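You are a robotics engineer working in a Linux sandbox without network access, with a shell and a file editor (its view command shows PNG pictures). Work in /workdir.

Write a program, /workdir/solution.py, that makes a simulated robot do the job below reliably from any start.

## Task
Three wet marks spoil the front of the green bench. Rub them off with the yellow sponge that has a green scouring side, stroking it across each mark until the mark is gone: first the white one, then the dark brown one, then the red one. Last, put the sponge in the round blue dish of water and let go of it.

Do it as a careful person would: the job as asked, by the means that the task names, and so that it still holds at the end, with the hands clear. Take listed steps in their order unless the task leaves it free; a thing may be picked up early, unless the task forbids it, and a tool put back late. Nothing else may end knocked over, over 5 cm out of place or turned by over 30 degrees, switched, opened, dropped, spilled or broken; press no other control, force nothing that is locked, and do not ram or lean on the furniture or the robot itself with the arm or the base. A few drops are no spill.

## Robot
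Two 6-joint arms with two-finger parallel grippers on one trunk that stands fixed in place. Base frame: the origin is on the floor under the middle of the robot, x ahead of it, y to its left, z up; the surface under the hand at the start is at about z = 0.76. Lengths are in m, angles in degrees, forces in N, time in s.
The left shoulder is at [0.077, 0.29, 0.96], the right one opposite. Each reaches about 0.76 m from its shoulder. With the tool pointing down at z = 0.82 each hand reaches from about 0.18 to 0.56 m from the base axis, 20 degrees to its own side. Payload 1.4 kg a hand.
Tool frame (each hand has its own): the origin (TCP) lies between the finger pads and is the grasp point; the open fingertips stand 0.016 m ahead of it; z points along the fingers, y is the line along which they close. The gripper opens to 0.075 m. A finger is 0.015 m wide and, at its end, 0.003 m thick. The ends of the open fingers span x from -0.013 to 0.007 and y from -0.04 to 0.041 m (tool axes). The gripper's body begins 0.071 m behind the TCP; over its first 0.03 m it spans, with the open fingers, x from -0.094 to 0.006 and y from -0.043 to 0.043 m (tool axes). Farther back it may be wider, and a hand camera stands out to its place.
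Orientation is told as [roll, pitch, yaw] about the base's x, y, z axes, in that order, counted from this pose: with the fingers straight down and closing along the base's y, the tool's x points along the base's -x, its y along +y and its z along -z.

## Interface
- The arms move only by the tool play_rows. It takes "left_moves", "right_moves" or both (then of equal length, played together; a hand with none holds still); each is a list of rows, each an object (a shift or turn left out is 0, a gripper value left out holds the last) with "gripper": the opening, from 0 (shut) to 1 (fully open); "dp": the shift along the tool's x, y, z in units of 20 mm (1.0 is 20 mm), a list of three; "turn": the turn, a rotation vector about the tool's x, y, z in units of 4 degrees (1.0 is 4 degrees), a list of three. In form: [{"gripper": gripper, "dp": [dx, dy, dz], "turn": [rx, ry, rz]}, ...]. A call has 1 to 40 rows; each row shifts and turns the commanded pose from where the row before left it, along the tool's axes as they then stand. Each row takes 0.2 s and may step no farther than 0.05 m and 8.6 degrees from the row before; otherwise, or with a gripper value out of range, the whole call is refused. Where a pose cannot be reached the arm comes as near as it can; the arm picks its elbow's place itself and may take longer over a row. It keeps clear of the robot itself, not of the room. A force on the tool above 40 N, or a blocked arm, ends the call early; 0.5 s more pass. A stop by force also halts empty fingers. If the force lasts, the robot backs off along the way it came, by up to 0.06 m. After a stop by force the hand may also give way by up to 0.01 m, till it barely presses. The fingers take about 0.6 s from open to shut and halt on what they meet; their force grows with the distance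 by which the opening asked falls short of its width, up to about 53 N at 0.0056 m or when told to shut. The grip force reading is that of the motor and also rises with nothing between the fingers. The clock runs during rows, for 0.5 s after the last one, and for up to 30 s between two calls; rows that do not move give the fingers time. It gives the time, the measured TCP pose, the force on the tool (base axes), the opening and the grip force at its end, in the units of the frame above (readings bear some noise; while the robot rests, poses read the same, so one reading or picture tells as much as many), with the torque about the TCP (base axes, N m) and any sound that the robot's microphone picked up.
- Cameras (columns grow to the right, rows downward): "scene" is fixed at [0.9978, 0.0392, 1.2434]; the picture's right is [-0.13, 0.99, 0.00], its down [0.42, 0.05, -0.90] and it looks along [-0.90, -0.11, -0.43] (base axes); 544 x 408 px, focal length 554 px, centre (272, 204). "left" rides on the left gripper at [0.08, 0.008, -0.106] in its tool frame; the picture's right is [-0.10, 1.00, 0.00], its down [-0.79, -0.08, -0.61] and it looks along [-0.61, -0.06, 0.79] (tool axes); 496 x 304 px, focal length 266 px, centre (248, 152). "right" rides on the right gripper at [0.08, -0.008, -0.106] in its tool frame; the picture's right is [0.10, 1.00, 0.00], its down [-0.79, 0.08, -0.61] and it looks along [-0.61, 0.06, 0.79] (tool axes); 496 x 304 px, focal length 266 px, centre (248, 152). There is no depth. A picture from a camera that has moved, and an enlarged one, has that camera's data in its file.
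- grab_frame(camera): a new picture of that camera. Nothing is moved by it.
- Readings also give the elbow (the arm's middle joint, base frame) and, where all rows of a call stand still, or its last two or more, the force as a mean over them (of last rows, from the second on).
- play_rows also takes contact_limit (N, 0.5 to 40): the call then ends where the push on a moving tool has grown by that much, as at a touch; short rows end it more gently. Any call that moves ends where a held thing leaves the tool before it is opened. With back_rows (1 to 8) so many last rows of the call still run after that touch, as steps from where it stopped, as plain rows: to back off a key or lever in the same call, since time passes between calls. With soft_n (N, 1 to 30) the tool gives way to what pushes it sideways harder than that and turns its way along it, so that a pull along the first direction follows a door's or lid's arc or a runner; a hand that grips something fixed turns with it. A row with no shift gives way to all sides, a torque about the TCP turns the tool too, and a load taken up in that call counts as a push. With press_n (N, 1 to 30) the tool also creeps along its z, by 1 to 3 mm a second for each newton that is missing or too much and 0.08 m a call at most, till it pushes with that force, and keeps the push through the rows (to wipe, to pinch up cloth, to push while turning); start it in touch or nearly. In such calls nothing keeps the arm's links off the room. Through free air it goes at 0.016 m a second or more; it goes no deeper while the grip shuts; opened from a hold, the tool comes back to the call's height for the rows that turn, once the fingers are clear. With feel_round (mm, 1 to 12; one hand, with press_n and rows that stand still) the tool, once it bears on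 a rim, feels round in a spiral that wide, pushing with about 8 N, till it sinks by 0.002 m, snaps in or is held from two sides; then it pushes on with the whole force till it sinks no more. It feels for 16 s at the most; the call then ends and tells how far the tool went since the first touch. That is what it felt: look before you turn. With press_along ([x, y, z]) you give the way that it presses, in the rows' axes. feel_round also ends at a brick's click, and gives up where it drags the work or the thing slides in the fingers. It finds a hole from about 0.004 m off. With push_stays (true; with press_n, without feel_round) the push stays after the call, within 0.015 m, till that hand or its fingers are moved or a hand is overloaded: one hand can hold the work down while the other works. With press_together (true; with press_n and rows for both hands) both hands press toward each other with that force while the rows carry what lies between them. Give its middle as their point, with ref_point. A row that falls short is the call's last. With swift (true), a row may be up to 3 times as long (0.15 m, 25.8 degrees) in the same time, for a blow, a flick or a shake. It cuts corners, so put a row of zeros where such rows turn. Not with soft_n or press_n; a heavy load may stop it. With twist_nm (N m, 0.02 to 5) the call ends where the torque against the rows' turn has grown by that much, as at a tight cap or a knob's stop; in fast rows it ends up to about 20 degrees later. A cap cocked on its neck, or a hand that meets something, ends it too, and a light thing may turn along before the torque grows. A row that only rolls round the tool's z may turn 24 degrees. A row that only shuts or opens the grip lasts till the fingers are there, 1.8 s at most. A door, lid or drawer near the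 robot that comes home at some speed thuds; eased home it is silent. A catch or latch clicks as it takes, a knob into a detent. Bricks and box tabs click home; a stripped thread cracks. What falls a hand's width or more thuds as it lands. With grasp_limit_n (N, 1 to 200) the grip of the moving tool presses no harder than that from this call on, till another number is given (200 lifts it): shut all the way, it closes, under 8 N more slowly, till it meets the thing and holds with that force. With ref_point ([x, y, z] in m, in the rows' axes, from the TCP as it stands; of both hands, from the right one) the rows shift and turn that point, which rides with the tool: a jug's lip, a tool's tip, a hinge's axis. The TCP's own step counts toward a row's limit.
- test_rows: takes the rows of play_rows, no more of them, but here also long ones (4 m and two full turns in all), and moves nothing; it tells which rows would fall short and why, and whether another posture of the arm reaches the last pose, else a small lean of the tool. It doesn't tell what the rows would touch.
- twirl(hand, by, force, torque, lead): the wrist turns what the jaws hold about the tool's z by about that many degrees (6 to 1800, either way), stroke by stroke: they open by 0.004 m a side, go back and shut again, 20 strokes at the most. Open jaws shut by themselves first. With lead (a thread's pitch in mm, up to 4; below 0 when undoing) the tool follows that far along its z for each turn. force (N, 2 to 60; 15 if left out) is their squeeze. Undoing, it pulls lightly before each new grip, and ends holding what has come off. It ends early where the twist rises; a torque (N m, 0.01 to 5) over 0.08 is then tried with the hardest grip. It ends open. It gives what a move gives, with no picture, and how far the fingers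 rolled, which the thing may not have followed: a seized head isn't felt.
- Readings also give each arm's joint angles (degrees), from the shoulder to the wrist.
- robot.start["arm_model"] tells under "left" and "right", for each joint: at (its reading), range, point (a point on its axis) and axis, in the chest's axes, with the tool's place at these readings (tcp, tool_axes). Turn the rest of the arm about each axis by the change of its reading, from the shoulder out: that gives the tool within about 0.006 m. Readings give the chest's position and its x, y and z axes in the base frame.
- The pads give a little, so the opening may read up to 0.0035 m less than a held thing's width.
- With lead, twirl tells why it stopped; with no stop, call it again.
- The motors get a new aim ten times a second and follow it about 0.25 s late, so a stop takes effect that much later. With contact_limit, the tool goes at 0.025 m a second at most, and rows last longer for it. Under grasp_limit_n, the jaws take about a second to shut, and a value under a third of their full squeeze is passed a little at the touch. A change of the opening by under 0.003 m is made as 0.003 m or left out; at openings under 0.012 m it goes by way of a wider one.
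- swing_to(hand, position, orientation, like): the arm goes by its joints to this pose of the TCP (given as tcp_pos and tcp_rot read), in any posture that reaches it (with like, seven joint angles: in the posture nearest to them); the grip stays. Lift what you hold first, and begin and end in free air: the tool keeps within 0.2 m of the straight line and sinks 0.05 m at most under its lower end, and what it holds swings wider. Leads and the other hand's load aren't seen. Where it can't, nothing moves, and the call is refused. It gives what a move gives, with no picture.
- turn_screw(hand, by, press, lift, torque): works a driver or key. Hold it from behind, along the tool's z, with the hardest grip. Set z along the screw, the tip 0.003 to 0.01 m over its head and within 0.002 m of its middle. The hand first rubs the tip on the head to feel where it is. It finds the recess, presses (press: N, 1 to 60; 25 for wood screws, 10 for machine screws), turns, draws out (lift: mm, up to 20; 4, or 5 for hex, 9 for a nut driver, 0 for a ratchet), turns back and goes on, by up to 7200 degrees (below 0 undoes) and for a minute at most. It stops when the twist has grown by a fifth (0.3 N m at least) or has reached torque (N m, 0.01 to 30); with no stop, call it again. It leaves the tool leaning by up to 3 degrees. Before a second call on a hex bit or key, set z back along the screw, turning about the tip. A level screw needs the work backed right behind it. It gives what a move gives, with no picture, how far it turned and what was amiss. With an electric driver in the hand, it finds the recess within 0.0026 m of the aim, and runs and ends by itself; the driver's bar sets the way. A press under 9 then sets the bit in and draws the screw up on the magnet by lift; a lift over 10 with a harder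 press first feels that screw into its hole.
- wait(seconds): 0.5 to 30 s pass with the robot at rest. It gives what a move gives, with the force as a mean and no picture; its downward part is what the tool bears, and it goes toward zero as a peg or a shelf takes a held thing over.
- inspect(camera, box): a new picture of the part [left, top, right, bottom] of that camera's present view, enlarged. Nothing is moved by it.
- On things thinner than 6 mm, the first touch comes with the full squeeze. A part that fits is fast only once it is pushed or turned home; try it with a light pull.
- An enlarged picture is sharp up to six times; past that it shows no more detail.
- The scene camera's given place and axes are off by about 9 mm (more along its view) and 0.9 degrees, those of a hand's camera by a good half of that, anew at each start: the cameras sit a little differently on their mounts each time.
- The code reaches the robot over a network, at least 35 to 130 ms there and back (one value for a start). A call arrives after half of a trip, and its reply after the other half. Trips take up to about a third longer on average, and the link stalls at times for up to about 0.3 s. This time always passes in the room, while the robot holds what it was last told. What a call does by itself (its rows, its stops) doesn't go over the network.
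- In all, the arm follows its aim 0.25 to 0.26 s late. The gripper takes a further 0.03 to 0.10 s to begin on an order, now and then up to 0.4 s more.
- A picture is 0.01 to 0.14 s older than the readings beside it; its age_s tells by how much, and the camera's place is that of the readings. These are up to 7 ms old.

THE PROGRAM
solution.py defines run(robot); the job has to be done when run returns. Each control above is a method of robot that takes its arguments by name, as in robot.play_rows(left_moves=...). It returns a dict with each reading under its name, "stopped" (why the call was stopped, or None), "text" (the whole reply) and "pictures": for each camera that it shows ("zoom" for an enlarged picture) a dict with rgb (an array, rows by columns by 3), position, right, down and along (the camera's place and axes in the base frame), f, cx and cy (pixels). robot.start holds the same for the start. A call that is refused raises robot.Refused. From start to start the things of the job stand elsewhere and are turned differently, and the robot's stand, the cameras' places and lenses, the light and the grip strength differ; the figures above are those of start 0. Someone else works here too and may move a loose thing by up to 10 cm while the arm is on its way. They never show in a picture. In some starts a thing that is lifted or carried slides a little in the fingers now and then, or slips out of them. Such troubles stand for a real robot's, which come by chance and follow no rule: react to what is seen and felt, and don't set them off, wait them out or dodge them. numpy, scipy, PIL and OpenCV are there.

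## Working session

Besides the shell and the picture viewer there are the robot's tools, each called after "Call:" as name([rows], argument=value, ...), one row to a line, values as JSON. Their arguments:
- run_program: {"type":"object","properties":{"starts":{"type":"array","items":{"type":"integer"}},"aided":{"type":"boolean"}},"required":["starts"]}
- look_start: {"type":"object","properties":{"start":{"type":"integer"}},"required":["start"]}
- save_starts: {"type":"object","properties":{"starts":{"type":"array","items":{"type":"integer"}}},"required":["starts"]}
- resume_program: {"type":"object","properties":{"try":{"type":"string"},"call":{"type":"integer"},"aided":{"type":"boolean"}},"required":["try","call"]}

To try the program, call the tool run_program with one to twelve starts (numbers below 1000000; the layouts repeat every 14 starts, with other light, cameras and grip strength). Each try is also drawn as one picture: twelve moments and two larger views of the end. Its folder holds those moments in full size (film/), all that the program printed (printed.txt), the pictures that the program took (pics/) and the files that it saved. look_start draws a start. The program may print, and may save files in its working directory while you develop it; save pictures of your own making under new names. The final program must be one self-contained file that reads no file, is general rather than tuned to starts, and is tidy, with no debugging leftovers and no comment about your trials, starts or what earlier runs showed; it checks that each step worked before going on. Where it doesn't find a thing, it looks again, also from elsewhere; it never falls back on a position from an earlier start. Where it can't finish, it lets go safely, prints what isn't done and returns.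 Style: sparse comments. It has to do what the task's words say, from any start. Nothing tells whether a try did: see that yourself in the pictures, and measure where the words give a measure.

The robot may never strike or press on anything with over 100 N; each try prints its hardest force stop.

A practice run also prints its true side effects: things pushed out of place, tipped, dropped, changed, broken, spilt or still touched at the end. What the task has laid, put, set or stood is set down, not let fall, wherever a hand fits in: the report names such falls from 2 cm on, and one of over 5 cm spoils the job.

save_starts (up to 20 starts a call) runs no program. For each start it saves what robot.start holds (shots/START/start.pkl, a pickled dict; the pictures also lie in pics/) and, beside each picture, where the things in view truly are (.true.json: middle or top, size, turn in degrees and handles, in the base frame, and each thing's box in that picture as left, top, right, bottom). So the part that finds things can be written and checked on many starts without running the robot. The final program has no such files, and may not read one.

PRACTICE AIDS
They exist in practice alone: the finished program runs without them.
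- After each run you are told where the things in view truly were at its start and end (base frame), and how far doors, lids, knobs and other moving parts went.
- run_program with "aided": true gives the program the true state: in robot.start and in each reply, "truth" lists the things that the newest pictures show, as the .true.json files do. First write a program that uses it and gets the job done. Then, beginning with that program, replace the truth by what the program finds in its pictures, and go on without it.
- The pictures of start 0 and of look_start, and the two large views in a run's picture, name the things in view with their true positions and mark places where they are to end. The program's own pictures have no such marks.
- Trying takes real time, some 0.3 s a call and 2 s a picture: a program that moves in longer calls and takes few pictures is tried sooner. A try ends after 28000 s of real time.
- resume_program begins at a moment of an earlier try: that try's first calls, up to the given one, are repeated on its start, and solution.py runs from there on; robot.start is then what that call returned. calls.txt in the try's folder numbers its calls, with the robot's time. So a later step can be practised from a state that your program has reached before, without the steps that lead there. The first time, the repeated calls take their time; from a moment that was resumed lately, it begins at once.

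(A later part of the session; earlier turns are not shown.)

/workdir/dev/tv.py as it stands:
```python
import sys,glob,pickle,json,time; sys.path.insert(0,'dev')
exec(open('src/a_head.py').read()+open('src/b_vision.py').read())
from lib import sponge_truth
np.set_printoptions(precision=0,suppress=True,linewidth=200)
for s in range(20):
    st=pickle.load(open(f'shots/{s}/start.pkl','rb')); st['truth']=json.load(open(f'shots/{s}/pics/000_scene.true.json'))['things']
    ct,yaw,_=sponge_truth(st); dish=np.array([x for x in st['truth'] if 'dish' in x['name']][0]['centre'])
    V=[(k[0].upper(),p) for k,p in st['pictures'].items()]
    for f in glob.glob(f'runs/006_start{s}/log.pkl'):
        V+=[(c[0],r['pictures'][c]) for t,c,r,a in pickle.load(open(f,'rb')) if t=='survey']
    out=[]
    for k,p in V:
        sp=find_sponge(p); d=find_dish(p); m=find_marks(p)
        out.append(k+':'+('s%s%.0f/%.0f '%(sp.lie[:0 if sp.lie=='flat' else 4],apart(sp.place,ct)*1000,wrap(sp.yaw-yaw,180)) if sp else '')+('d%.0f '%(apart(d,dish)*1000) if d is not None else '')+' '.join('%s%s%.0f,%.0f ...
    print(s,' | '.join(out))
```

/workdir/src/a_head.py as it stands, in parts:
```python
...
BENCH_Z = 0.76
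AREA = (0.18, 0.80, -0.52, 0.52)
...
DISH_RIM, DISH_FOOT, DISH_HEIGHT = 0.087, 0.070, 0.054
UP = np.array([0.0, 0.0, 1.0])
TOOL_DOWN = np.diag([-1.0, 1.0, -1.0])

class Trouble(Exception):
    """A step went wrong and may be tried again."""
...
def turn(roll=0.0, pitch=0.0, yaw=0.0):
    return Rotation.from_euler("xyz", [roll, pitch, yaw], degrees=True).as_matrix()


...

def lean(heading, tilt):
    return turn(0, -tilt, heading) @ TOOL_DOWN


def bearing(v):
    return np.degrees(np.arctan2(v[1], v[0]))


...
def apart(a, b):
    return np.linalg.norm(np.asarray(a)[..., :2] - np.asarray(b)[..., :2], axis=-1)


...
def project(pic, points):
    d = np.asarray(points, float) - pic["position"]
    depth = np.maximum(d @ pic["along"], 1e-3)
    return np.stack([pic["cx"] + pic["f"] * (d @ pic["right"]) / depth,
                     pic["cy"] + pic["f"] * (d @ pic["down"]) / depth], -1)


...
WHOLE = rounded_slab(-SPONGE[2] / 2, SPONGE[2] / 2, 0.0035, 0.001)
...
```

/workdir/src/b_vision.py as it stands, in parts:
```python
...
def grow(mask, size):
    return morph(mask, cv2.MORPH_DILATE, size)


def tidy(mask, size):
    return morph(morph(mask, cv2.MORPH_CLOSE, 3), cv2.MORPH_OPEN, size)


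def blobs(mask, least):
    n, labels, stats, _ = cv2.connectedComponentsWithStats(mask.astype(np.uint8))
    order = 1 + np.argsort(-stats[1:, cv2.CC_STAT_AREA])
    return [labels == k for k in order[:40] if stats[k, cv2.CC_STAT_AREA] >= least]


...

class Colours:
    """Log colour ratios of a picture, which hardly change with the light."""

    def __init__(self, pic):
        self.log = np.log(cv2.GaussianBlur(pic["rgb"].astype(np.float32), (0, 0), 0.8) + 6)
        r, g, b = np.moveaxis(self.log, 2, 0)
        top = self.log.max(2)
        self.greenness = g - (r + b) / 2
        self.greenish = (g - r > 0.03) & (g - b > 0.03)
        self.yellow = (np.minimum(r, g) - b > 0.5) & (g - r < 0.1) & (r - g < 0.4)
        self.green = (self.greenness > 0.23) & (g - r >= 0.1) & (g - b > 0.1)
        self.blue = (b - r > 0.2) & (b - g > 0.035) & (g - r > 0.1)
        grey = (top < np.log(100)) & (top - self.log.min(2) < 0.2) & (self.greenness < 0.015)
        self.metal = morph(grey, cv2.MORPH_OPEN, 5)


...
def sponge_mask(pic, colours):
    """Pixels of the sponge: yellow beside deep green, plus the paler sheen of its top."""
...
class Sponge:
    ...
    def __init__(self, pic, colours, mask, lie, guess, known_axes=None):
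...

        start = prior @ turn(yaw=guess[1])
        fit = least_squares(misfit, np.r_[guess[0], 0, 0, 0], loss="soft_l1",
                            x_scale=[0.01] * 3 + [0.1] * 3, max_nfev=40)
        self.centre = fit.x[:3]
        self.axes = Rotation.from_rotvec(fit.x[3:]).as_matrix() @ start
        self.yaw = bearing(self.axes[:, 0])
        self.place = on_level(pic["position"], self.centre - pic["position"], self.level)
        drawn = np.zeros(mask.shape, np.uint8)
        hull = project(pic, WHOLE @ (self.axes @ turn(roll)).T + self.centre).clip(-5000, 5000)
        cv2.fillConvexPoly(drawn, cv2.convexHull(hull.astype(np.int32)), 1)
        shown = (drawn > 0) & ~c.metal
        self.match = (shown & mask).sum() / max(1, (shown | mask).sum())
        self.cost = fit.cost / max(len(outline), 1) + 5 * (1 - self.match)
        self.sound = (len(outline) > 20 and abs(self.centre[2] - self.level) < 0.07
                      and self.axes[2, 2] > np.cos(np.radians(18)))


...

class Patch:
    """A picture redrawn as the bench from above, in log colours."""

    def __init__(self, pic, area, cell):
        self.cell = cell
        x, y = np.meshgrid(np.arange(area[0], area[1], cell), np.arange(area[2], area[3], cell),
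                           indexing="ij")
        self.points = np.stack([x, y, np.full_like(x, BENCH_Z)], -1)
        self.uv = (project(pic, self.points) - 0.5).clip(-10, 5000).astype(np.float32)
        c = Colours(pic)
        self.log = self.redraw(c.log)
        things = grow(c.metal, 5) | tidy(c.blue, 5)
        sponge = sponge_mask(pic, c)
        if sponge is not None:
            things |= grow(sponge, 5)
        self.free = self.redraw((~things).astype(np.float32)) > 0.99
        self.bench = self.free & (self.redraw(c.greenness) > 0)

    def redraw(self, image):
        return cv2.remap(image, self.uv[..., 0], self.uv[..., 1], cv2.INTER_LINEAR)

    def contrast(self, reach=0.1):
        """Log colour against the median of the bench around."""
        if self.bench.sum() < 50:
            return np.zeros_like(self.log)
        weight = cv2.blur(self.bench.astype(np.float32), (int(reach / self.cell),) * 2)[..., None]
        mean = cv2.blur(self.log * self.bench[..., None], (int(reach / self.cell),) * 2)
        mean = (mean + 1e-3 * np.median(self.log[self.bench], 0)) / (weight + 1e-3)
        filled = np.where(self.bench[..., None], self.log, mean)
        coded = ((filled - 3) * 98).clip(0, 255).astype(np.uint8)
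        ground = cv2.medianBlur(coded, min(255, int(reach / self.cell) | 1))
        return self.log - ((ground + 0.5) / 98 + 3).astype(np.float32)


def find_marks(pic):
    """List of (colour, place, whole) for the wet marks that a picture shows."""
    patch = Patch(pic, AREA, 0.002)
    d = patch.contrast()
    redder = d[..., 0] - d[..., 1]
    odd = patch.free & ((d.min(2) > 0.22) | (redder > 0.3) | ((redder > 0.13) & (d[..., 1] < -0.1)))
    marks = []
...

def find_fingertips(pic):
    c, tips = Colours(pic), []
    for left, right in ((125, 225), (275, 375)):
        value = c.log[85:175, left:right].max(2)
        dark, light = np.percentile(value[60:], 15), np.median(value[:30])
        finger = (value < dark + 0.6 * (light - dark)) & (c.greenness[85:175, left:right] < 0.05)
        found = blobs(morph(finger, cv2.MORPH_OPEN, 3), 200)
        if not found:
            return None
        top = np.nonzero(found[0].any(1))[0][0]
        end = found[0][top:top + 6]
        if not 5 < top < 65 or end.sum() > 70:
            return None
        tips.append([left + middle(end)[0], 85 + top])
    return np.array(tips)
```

View /workdir/dev/t.png

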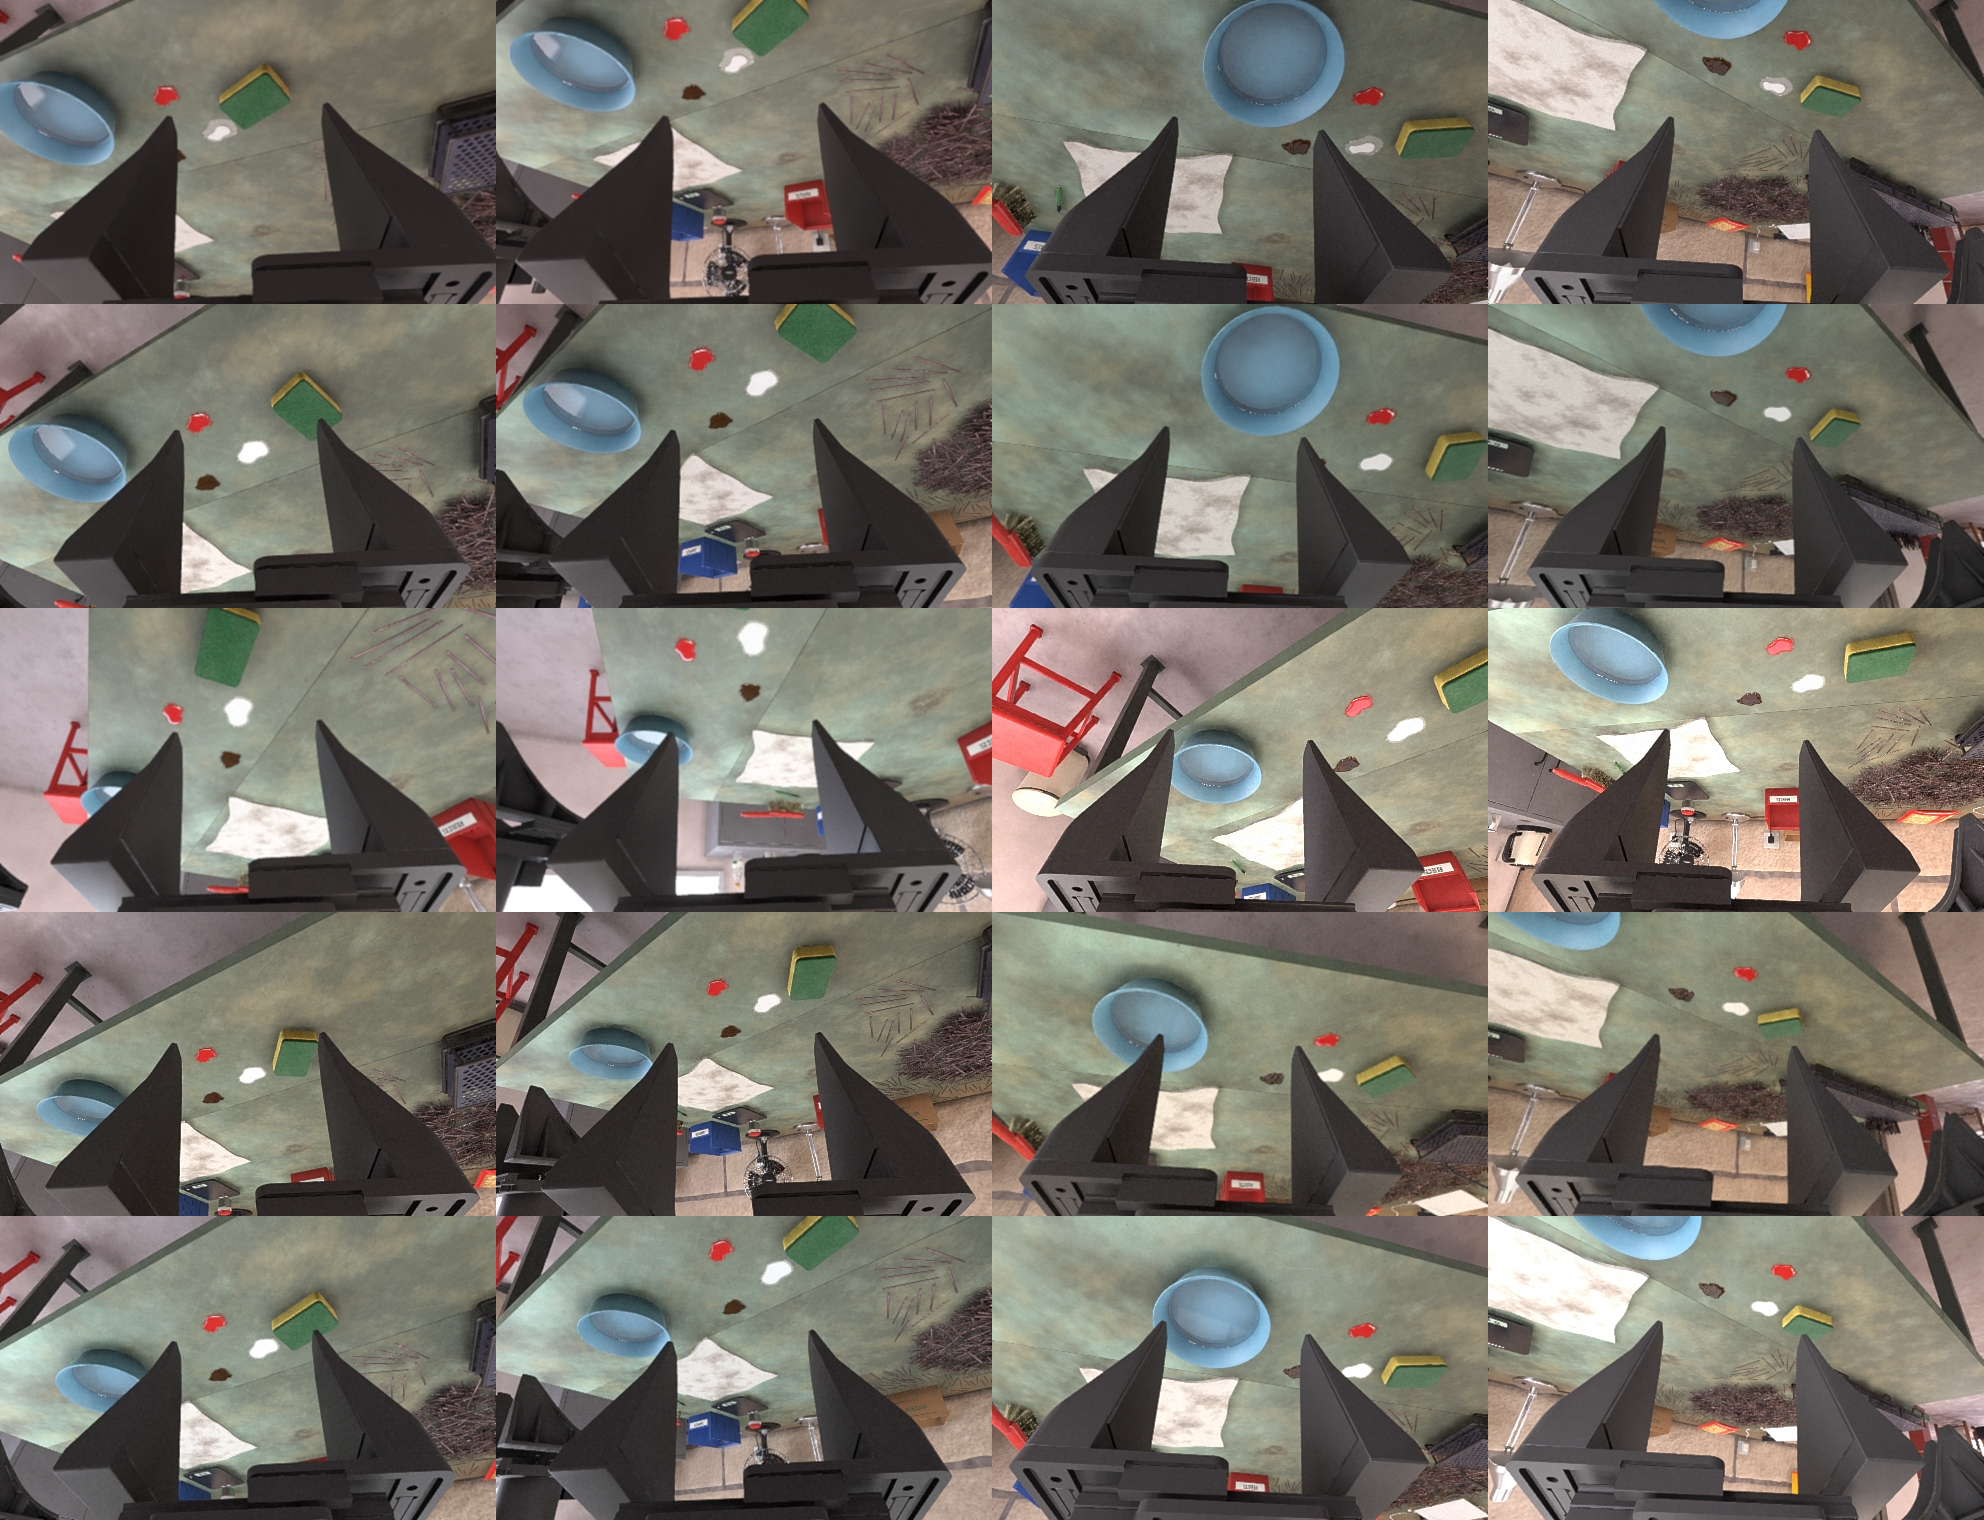

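View /workdir/dev/t3.png

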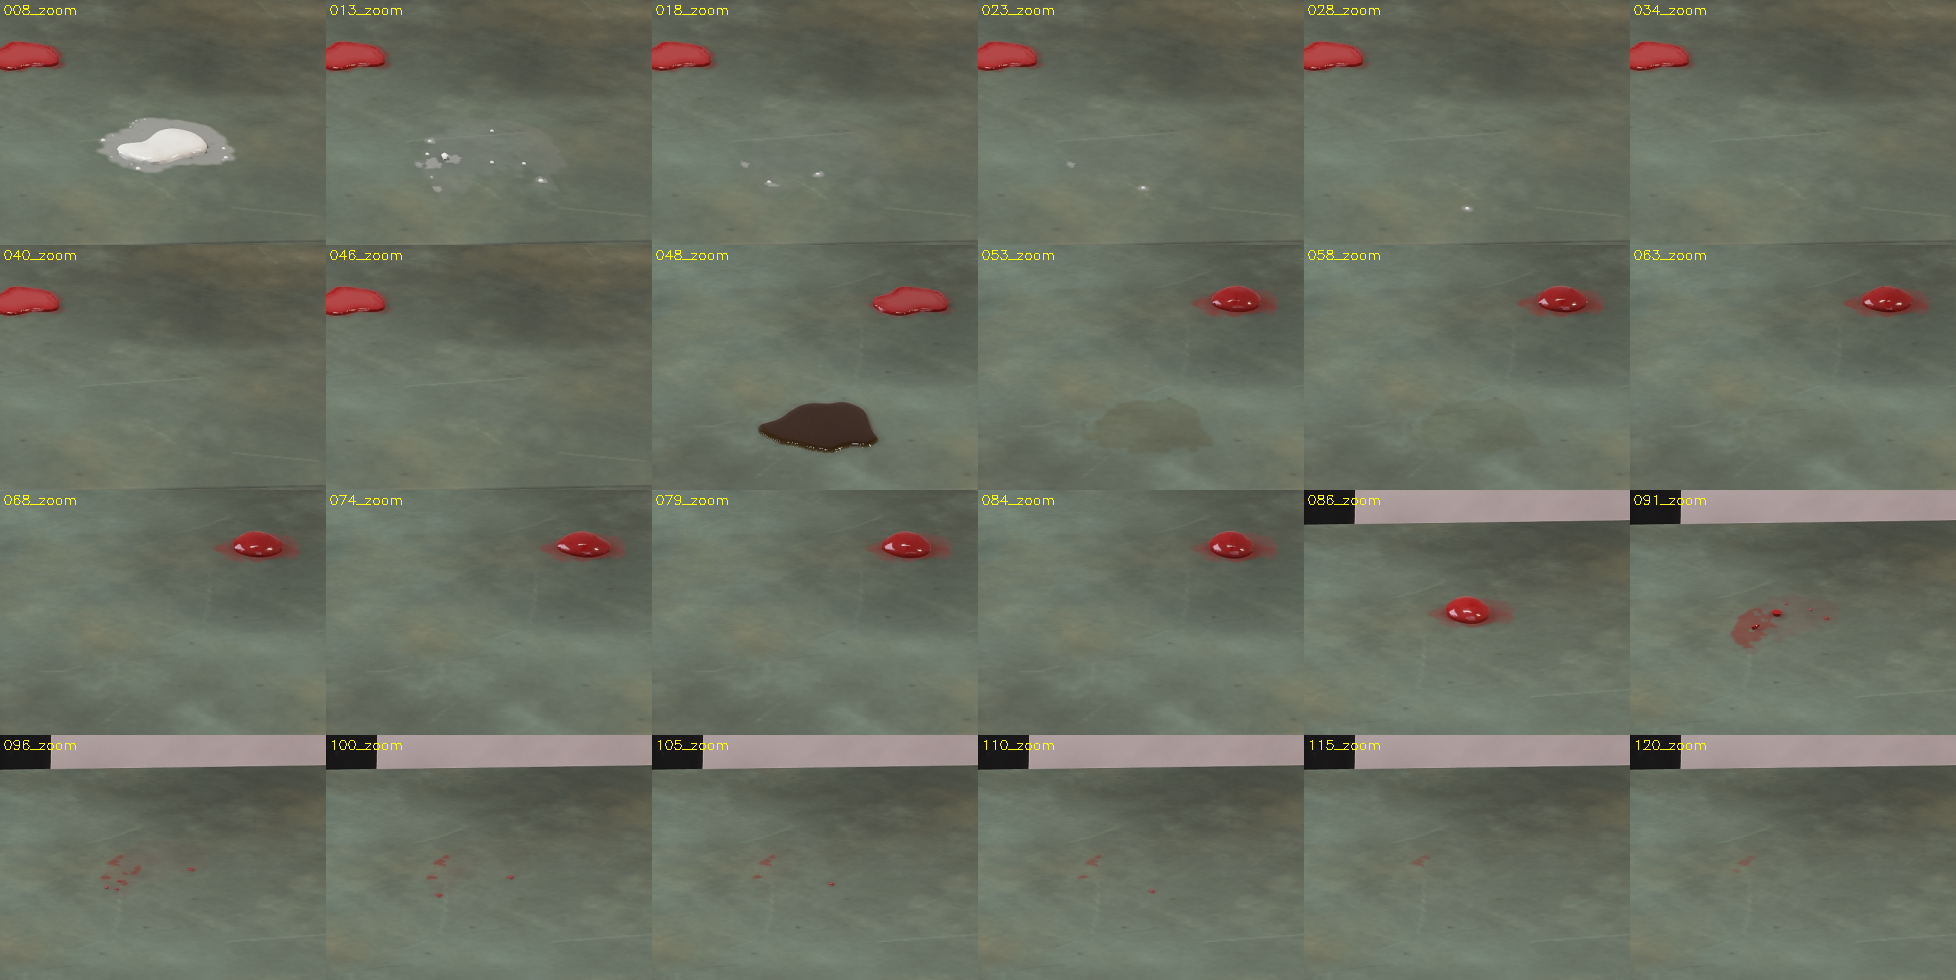

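```bash
cd /workdir && python - <<'E'
s=open('src/b_vision.py').read()
a=s.index('class Patch:'); b=s.index('def find_fingertips')
new='''class Patch:
    """A picture redrawn as the bench from above, in log colours."""

    def __init__(self, pic, area, cell):
        self.cell = cell
        x, y = np.meshgrid(np.arange(area[0], area[1], cell), np.arange(area[2], area[3], cell),
                           indexing="ij")
        self.points = np.stack([x, y, np.full_like(x, BENCH_Z)], -1)
        self.uv = (project(pic, self.points) - 0.5).clip(-10, 5000).astype(np.float32)
        c = Colours(pic)
        things = np.zeros_like(c.metal)
        for blob in blobs(grow(c.metal, 5), 100):
            if blob[[0, -1]].any() or blob[:, [0, -1]].any():
                things |= blob
        for blob in blobs(tidy(c.blue, 5), 200):
            things |= filled_hull(np.argwhere(blob)[:, ::-1], blob.shape)
        sponge = sponge_mask(pic, c)
        if sponge is not None:
            things |= grow(sponge, 5)
        self.log = self.redraw(c.log)
        self.free = self.redraw((~things).astype(np.float32)) > 0.99
        self.bench = self.free & (self.redraw(c.greenness) > 0)

    def redraw(self, image):
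        return cv2.remap(image, self.uv[..., 0], self.uv[..., 1], cv2.INTER_LINEAR)

    def contrast(self, reach=0.1):
        """Log colour against the median of the bench around."""
        if self.bench.sum() < 50:
            return np.zeros_like(self.log)
        size = int(reach / self.cell) | 1
        weight = cv2.blur(self.bench.astype(np.float32), (size, size))[..., None]
        mean = cv2.blur(self.log * self.bench[..., None], (size, size))
        mean = (mean + 1e-3 * np.median(self.log[self.bench], 0)) / (weight + 1e-3)
        filled = np.where(self.bench[..., None], self.log, mean)
        ground = cv2.medianBlur(((filled - 3) * 98).clip(0, 255).astype(np.uint8), size)
        return self.log - ((ground + 0.5) / 98 + 3).astype(np.float32)


def find_marks(pic):
    """List of (colour, place, whole) for the wet marks that a picture shows."""
    patch = Patch(pic, AREA, 0.002)
    d = patch.contrast()
    redder = d[..., 0] - d[..., 1]
    odd = patch.free & ((d.min(2) > 0.22) | (redder > 0.3) | ((redder > 0.11) & (d[..., 1] < -0.1)))
    marks = []
    for blob in blobs(tidy(odd, 5), 60):
        place = patch.points[blob].mean(0)
        ring = grow(blob, 15) & ~grow(blob, 7) & patch.free
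        if ring.sum() < 80 or patch.bench[ring].mean() < 0.7:
            continue
        ground = np.median(patch.log[ring], 0)
        tint = np.median(patch.log[blob], 0) - ground
        alike = tidy(patch.free & ((patch.log - ground) @ tint > 0.55 * tint @ tint), 3)
        labels = cv2.connectedComponents(alike.astype(np.uint8))[1]
        spread = blob | (alike & np.isin(labels, labels[blob]))
        if apart(patch.points[spread], place).max() > 0.06:
            continue
        r, g, b = tint
        if np.percentile(redder[blob], 70) > 0.35 and r > 0.1:
            colour = "red"
        elif min(r, g, b) > 0.2 and np.percentile(d[..., 1][grow(blob, 5)], 4) > -0.25:
            colour = "white"
        elif r - g > 0.1 and g < 0.1:
            colour = "brown"
        else:
            continue
        marks.append((colour, place, patch.free[grow(blob, 5)].mean() > 0.97))
    return marks


'''
s=s[:a]+new+s[b:]
s=s.replace('''class Colours:''','''def filled_hull(uv, shape):
    drawn = np.zeros(shape, np.uint8)
    cv2.fillConvexPoly(drawn, cv2.convexHull(uv.clip(-5000, 5000).astype(np.int32)), 1)
    return drawn > 0


class Colours:''')
s=s.replace('''        drawn = np.zeros(mask.shape, np.uint8)
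        hull = project(pic, WHOLE @ (self.axes @ turn(roll)).T + self.centre).clip(-5000, 5000)
        cv2.fillConvexPoly(drawn, cv2.convexHull(hull.astype(np.int32)), 1)
        shown = (drawn > 0) & ~c.metal
''','''        drawn = project(pic, WHOLE @ (self.axes @ turn(roll)).T + self.centre)
        shown = filled_hull(drawn, mask.shape) & ~c.metal
''')
open('src/b_vision.py','w').write(s)
E
python dev/tv.py | sed -E 's/s(flip|edge)?[0-9]+\/-?[0-9]+ //g; s/d[0-9]+ //g'
```

```text
0 S:b?52,-5 r38,2 w48,7 | R:b54,-5 r41,2 w?63,-46 w?50,9 | L:r39,-0 w50,4 | l:b?53,-6 r39,1 w?50,5 | l:b53,-7 r40,1 w?50,5 | r:b55,-5 r41,2 w52,8 | r:b54,-4 r40,3 w51,9
1 S:r38,4 w48,9 | R:b57,-0 b?27,-33 r?43,7 w?68,-45 | L:b?60,-2 r44,4 w54,9 | l:b61,-4 r45,3 w56,9 w?79,-21 | l:b62,-7 r45,1 w56,7 | r:r44,5 w55,11 w?71,-46 | r:b59,1 r45,8 w56,14
2 S:b59,2 r45,-2 w49,8 | R:b?56,5 r42,1 w?44,12 | L:b56,4 r?41,0 w46,10 | l:b56,4 r42,1 w46,11 | l:b57,4 r42,1 w46,11 | r:b?56,5 r42,0 w45,11 | r:b56,6 r42,1 w45,11
3 S:b56,3 r43,9 w53,14 | R:b?56,4 r42,13 w?52,19 | L:b?53,2 r40,9 w?49,15
4 S:b65,-8 r52,-1 w62,4 | R:b62,-8 | L:b66,-3 r53,2 | l:b65,-5 b38,-33 r51,1 w61,7 | l:b64,-6 r51,0 w60,6 | r:b61,-8 r49,-2 w?74,-48 w?58,4 | r:b62,-8 r50,-1 w59,4
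5 S:w?53,10 | R:b56,-4 r?44,4 | L:b59,2 r46,7 w?55,11 | l:b57,1 r44,7 w54,12 | l:b57,0 r44,6 w53,12 | r:b?57,-5 r45,3 w?54,8 w?66,-46 | r:b57,-4 r44,4 w54,8
6 S:b59,-1 r47,5 w56,10 | R:b56,-2 r?44,4 w?66,-44 w?54,7 | L:b54,1 r42,7 w52,12
7 S:r?44,4 w54,9 | R:b57,-2 r?45,4 | L:b?57,-3 r?43,5 w?55,8 | l:r46,2 w?57,6 | l:b61,-7 b79,14 r47,2 w58,6 | r:r45,6 w55,12 w?66,-44 | r:b57,-1 r44,6 w55,12
8 S:b58,-10 r46,-3 w55,1 | R:b62,-5 r?48,1 | L:b?66,-11 r52,-1 | l:b66,-12 r51,-4 w62,1 | l:b66,-12 r51,-4 w62,1 | r:b?62,-7 r49,-0 w?58,6 | r:b65,-6 r51,0 w60,6
9 S:w?57,15 | R:b?60,2 r?46,13 | L:b?58,2 r45,10 | l:b60,-1 r46,7 w57,11 | l:b61,-2 r46,7 w57,11 | r:r48,12 w59,18 | r:b62,6 r48,14 w?59,19
10 S:b63,-7 r50,-0 w60,5 | R:b67,-2 r?52,3 | L:b62,-6 r?50,-0 w?59,5 | l:b59,-4 r?48,2 w?78,-16 w57,7 | l:b59,-4 r47,2 w56,7 w?68,-41 | r:b66,-3 r?51,2 w?60,10 | r:b69,-2 r53,3 w64,10 w79,-17
11 S:w54,11 | R:b58,-4 r?45,3 w?71,-47 w?55,6 | L:b61,-3 r47,5 w58,10
12 S:b63,3 r50,9 w60,15 | R:b59,2 | L:r?47,11 w56,16 | l:b58,6 r46,12 w55,17 | l:b57,7 r46,13 w55,18 | r:r46,8 w54,12 | r:b58,0 r46,7 w55,11
13 S:w?49,7 | R:b52,-1 r?40,4 w?63,-45 | L:b?53,-2 w?50,9
14 S:b54,-7 r41,-1 w50,4 | R:b53,-6 r?40,0 w?61,-49 | L:b?49,-3 w?47,7
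15 S:r39,5 w49,10 | R:b56,1 b?26,16 r42,7 w?51,15 w?68,-45 | L:b56,6 r43,12 w53,16
16 S:b54,3 r40,-1 w43,10 | R:r?42,-0 w?44,12 | L:b56,3 r42,-1 w46,9
17 S:b52,4 r39,11 w49,16 | R:r41,13 w?52,19 | L:b56,2 r42,9 w?52,14
18 S:b64,-6 r51,1 w61,6 | R:b63,-6 r?50,-1 | L:b?66,-2 r53,3
19 S:b57,-3 r44,4 w54,9 | R:b58,-2 r?46,5 w?56,8 | L:b59,1 r47,7 w?55,11
```

```bash
cd /workdir && python - <<'E'
s=open('src/a_head.py').read()
s=s.replace('''def lean(heading, tilt):
    return turn(0, -tilt, heading) @ TOOL_DOWN
''','''def stance(place, z, heading, tilt):
    """A tool pose as [x, y, z, roll, pitch, yaw], leaning outward by tilt."""
    return np.array([place[0], place[1], z, 0.0, -tilt, heading])


def tool_axes(pose):
    return turn(*pose[3:]) @ TOOL_DOWN


def shifted(pose, ahead=0.0, left=0.0, up=0.0):
    return pose + np.r_[turn(yaw=pose[5]) @ [ahead, left, up], 0, 0, 0]
''')
s=s.replace('''UP = np.array([0.0, 0.0, 1.0])
''','''EYE = np.array([0.08, 0.0, -0.106])
FINGERTIPS = np.array([[0.005, -0.04, 0.016], [0.005, 0.04, 0.016]])
GRIP_Z = BENCH_Z + 0.0225
SQUEEZE = 0.4
PRESS = 0.026
''')
open('src/a_head.py','w').write(s)
E
cat > src/c_arm.py <<'E'


# ---------------------------------------------------------------- arms

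class Arm:
    JOINTS = [0, 1, 3, 4, 5, 6]

    def __init__(self, robot, side):
        self.robot, self.side, self.sign = robot, side, 1 if side == "left" else -1
        model, chest = robot.start["arm_model"][side], np.array(robot.start["chest position"])
        self.at = np.radians(model["at"])[self.JOINTS]
        self.low, self.high = np.radians(model["range"])[self.JOINTS].T
        self.pivots = np.array(model["point"])[self.JOINTS] + chest
        self.hinges = np.array(model["axis"])[self.JOINTS]
        self.hinges /= np.linalg.norm(self.hinges, axis=1)[:, None]
        self.tcp = np.array(model["tcp"]) + chest
        self.tool = Rotation.from_matrix(np.array(model["tool_axes"]).T).as_matrix()
        self.base = self.pivots[0]
        self.note(robot.start)
        self.command = self.pose.copy()
        self.opening = None
        self.tips = []

    def note(self, reply):
        self.pose = np.r_[reply[self.side + "_tcp_pos"], reply[self.side + "_tcp_rot"]]
        self.width = reply[self.side + "_grip_width"]
        self.squeeze = reply[self.side + "_finger_force"]

    def outward(self, place):
        return bearing(np.asarray(place)[:2] - self.base[:2])

    def reaches(self, pose, spare=0.0):
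        """Whether the joints allow this pose, moved outward by spare."""
        goal = pose[:3] + turn(yaw=self.outward(pose)) @ [spare, 0, 0]
        goal_axes, q, before = tool_axes(pose), self.at.copy(), np.inf
        for count in range(60):
            rotation, shift, pivots, hinges = np.eye(3), np.zeros(3), [], []
            steps = Rotation.from_rotvec(self.hinges * (q - self.at)[:, None]).as_matrix()
            for pivot, hinge, step in zip(self.pivots, self.hinges, steps):
                pivots.append(rotation @ pivot + shift)
                hinges.append(rotation @ hinge)
                shift, rotation = pivots[-1] - rotation @ step @ pivot, rotation @ step
            tcp = rotation @ self.tcp + shift
            twist = Rotation.from_matrix(goal_axes @ (rotation @ self.tool).T).as_rotvec()
            error = np.r_[goal - tcp, 0.2 * twist]
            size = np.linalg.norm(error)
            if size < 0.001 or (count > 12 and size > 0.97 * before):
                break
            jacobian = np.vstack([np.cross(hinges, tcp - pivots).T, 0.2 * np.transpose(hinges)])
            dq = np.linalg.solve(jacobian.T @ jacobian + 3e-4 * np.eye(6), jacobian.T @ error)
            q = np.clip(q + dq * min(1, 0.4 / np.abs(dq).max()), self.low + 0.06, self.high - 0.06)
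            before = size
        return size < 0.001

    def spare(self, pose, enough=0.05):
        """How much farther out the arm could hold this pose; below zero if it can't."""
        if self.reaches(pose, enough):
            return enough if self.reaches(pose) else -0.1
        low, high = -0.11, enough
        for _ in range(5):
            half = (low + high) / 2
            low, high = (half, high) if self.reaches(pose, half) else (low, half)
        return low

    def play(self, rows):
        """Play rows and tell whether they all ran as asked."""
        for first in range(0, len(rows), 40):
            reply = self.robot.play_rows(**{self.side + "_moves": rows[first:first + 40]})
            self.note(reply)
            dev_reply(self, reply)  # dev
            if reply["stopped"] or "out of reach" in reply["text"]:
                self.command = self.pose.copy()
                return False
        return True

    def move(self, *goals, step=0.035, rest=0):
        rows = []
        for goal in goals:
            change = goal - self.command
            n = int(max(np.linalg.norm(change[:3]) / step, np.abs(change[3:]).sum() / 8)) + 1
            for _ in range(n):
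                axes = tool_axes(self.command)
                self.command = self.command + change / n
                twist = Rotation.from_matrix(axes.T @ tool_axes(self.command)).as_rotvec()
                rows.append({"dp": (axes.T @ change[:3] / n / 0.02).tolist(),
                             "turn": (np.degrees(twist) / 4).tolist()})
        return self.play(rows + [{}] * rest)

    def settle(self, goal, within=0.002, step=0.012, tries=4):
        """Bring the measured pose to the goal, against sag and friction."""
        for attempt in range(tries):
            error = goal - self.pose
            if np.abs(error[:3]).max() < within and np.abs(error[3:]).max() < 1.5:
                break
            if not self.move(self.command + error * (0.8 if attempt else 1), step=step):
                raise Trouble(f"the {self.side} hand could not get there")

    def travel(self, goal, height):
        """Go to the goal, crossing over at no less than this height."""
        way = [goal]
        if apart(self.command, goal) > 0.03 or abs(goal[5] - self.command[5]) > 15:
            way = [np.r_[p[:2], max(p[2], height), p[3:]] for p in (self.command, goal)] + way
        return self.move(*way, rest=1) or self.move(goal, rest=1)

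    def grip(self, opening):
        self.opening = opening
        for _ in range(2):
            if self.play([{"gripper": opening}, {}, {}]):
                break

    def holds(self):
        return self.squeeze > 2.5 and 0.02 < self.width < 0.06

    def viewpoint(self, target, eye):
        """The pose that shows the target from the eye's place, in the part the fingers leave free."""
        line = target - eye
        tilt = np.degrees(np.arctan2(np.hypot(*line[:2]), -line[2])) - 20
        pose = stance(eye, eye[2], bearing(line), tilt)
        pose[:3] -= tool_axes(pose) @ EYE
        return pose

    def picture(self, box=None):
        """A picture whose camera place is corrected by where it shows the fingertips."""
        if box is None:
            reply = self.robot.grab_frame(camera=self.side)
        else:
            reply = self.robot.inspect(camera=self.side, box=box)
        self.note(reply)
        pic, axes = dict(reply["pictures"]["zoom" if box else self.side]), tool_axes(self.pose)
        tips = find_fingertips(pic) if box is None and self.width > 0.073 else None
        if tips is not None:
            points = self.pose[:3] + FINGERTIPS @ axes.T
            fit = least_squares(lambda v: (project(pic, points - axes @ v) - tips).ravel(), [0, 0, 0])
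            if np.abs(fit.x).max() < 0.015:
                self.tips.append(fit.x)
        if self.tips:
            pic["position"] = pic["position"] + axes @ np.median(self.tips, 0)
        dev_picture(self, reply, pic)  # dev
        return pic
E
cat > /tmp/t.py <<'E'
import pickle,time,types
exec(''.join(open(f'src/{n}.py').read() for n in ('a_head','b_vision','c_arm')))
st=pickle.load(open('shots/0/start.pkl','rb'))
a=Arm(types.SimpleNamespace(start=st),'left')
print(a.base,np.degrees(a.low),np.degrees(a.high))
t=time.time()
for tilt in (10,20,30,40):
  for z in (0.755,.78,.87):
    print(tilt,z,[round(.5+a.spare(stance([.06+.5,.3],z,h,tilt),.18),3) for h in (0,30,60,75,90,-90,110)])
print(time.time()-t)
for r in (.15,.2,.25,.3,.35): print(r,[[int(a.reaches(stance([.06+r,.3],.78,h,t))) for h in (0,45,90,120)] for t in (10,20,30,40)])
print(st['text'][:600]); print(st.keys())
E
python /tmp/t.py; cat runs/007_start1/log.txt | tail -20 | cut -c1-400
```

```text
[0.0601 0.2999 0.919 ] [-148.  -88.    2.  -88.    2. -118.] [173. 118. 175.  88. 178. 118.]
10 0.755 [0.526, 0.535, 0.535, 0.535, 0.535, 0.535, 0.535]
10 0.78 [0.526, 0.526, 0.526, 0.526, 0.526, 0.526, 0.526]
10 0.87 [0.508, 0.508, 0.508, 0.508, 0.499, 0.499, 0.499]
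20 0.755 [0.571, 0.571, 0.553, 0.544, 0.535, 0.535, 0.517]
20 0.78 [0.571, 0.562, 0.553, 0.535, 0.526, 0.526, 0.508]
20 0.87 [0.553, 0.544, 0.526, 0.517, 0.499, 0.499, 0.472]
30 0.755 [0.617, 0.608, 0.571, 0.553, 0.526, 0.526, 0.39]
30 0.78 [0.617, 0.598, 0.571, 0.544, 0.526, 0.526, 0.39]
30 0.87 [0.598, 0.58, 0.553, 0.526, 0.49, 0.49, 0.39]
40 0.755 [0.653, 0.635, 0.589, 0.553, 0.517, 0.517, 0.39]
40 0.78 [0.653, 0.635, 0.589, 0.553, 0.517, 0.517, 0.39]
40 0.87 [0.644, 0.626, 0.571, 0.535, 0.481, 0.481, 0.39]
0.8259313106536865
0.15 [[1, 1, 1, 0], [1, 1, 1, 0], [0, 1, 1, 0], [0, 0, 0, 0]]
0.2 [[1, 1, 1, 0], [1, 1, 1, 0], [1, 1, 1, 0], [0, 1, 0, 0]]
0.25 [[1, 1, 1, 0], [1, 1, 1, 0], [1, 1, 1, 0], [1, 1, 1, 0]]
0.3 [[1, 1, 1, 0], [1, 1, 1, 0], [1, 1, 1, 0], [1, 1, 1, 0]]
0.35 [[1, 1, 1, 0], [1, 1, 1, 0], [1, 1, 1, 0], [1, 1, 1, 0]]
time_s: 0.0
left_tcp_pos: [0.3043, 0.1351, 1.0052]
left_tcp_rot: [-0.4, 0.1, -0.1]
left_force: [0.3, 0.1, 0.4]
left_moment: [0.03, 0.01, -0.04]
left_grip_width: 0.075
left_finger_force: 0.0
left_joint angles: [29.6, 13.4, 0.0, 83.8, 82.7, 89.6, 29.5]
left_elbow: [0.13, 0.2598, 1.2172]
right_tcp_pos: [0.2944, -0.1549, 1.0053]
right_tcp_rot: [0.4, 0.0, 0.1]
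right_force: [-0.6, 0.0, -0.3]
right_moment: [0.01, 0.02, -0.02]
right_grip_width: 0.075
right_finger_force: 0.1
right_joint angles: [27.3, 9.2, 0.0, 88.9, 81.7, 89.6, 27.2]
right_elbow: [0.1151, -0.2719, 1.2209]
chest position: [0.0001, -0.0
dict_keys(['stopped', 'text', 'time_s', 'left_tcp_pos', 'left_tcp_rot', 'left_force', 'left_moment', 'left_grip_width', 'left_finger_force', 'left_joint angles', 'left_elbow', 'right_tcp_pos', 'right_tcp_rot', 'right_force', 'right_moment', 'right_grip_width', 'right_finger_force', 'right_joint angles', 'right_elbow', 'chest position', 'chest axes', 'pictures', 'arm_model'])
mount [-0.0002 -0.0005 -0.0028]
rel [-0.0903  0.0143  0.075 ] [  8.9114 -35.2332  -9.0911] rms 0.4663064256287731
servo 26.0 [0.4134 0.1942 0.832 ] err [-0.0023 -0.0001  0.001 ] [ 0.4  0.  -0.2] F [-1.4, 0.0, 1.9] w 0.075 0.1 None {}
rel [-0.0409 -0.002   0.0407] [ -0.6616 -40.5929  -0.3309] rms 0.5557615761796695
servo 27.3 [0.4208 0.2015 0.8232] err [-0.004   0.0008 -0.0001] [ 0.1 -0.1  0. ] F [-2.9, -0.4, 1.6] w 0.075 0.1 None {}
rel [-0.0321  0.0017  0.0327] [ -0.5544 -40.0303   0.8658] rms 0.7535670011094188
servo 28.4 [0.4254 0.2    0.825 ] err [-0.002  -0.0001  0.0014] [-0.1 -0.4  0.2] F [-2.7, 1.1, 0.3] w 0.075 0.0 None {}
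rel [-0.028  -0.0014  0.0343] [ -0.2728 -40.0346   0.1956] rms 0.6028177393876956
servo 30.2 [0.4482 0.2133 0.7948] err [-0.0039  0.0002  0.0004] [ 0.  -0.   0.2] F [-3.8, 1.0, 1.4] w 0.075 0.1 None {}
rel [-0.0078  0.0039  0.0162] [  0.2321 -52.8826   4.5295] rms 2.8872747857299474
grip 32.2 [0.4513 0.2127 0.7974] err [-0.0008 -0.0004  0.003 ] [ 0.2 -0.4  0.1] F [0.2, -0.4, 1.0] w 0.0297 12.7 stopped in row 1 (left hand): the held thing left the tool; the commanded pose is now the measured one {}
grip 33.5 [0.4513 0.2126 0.7974] err [ 0.     -0.0001  0.    ] [-0.  -0.   0.1] F [-0.1, -1.7, 1.3] w 0.0297 12.4 None {}
lift 35.4 [0.4477 0.2141 0.8502] err [-0.0036  0.0014 -0.0072] [0.3 0.8 0. ] F [-0.3, -0.1, -3.3] w 0.0295 11.7 None {}
```

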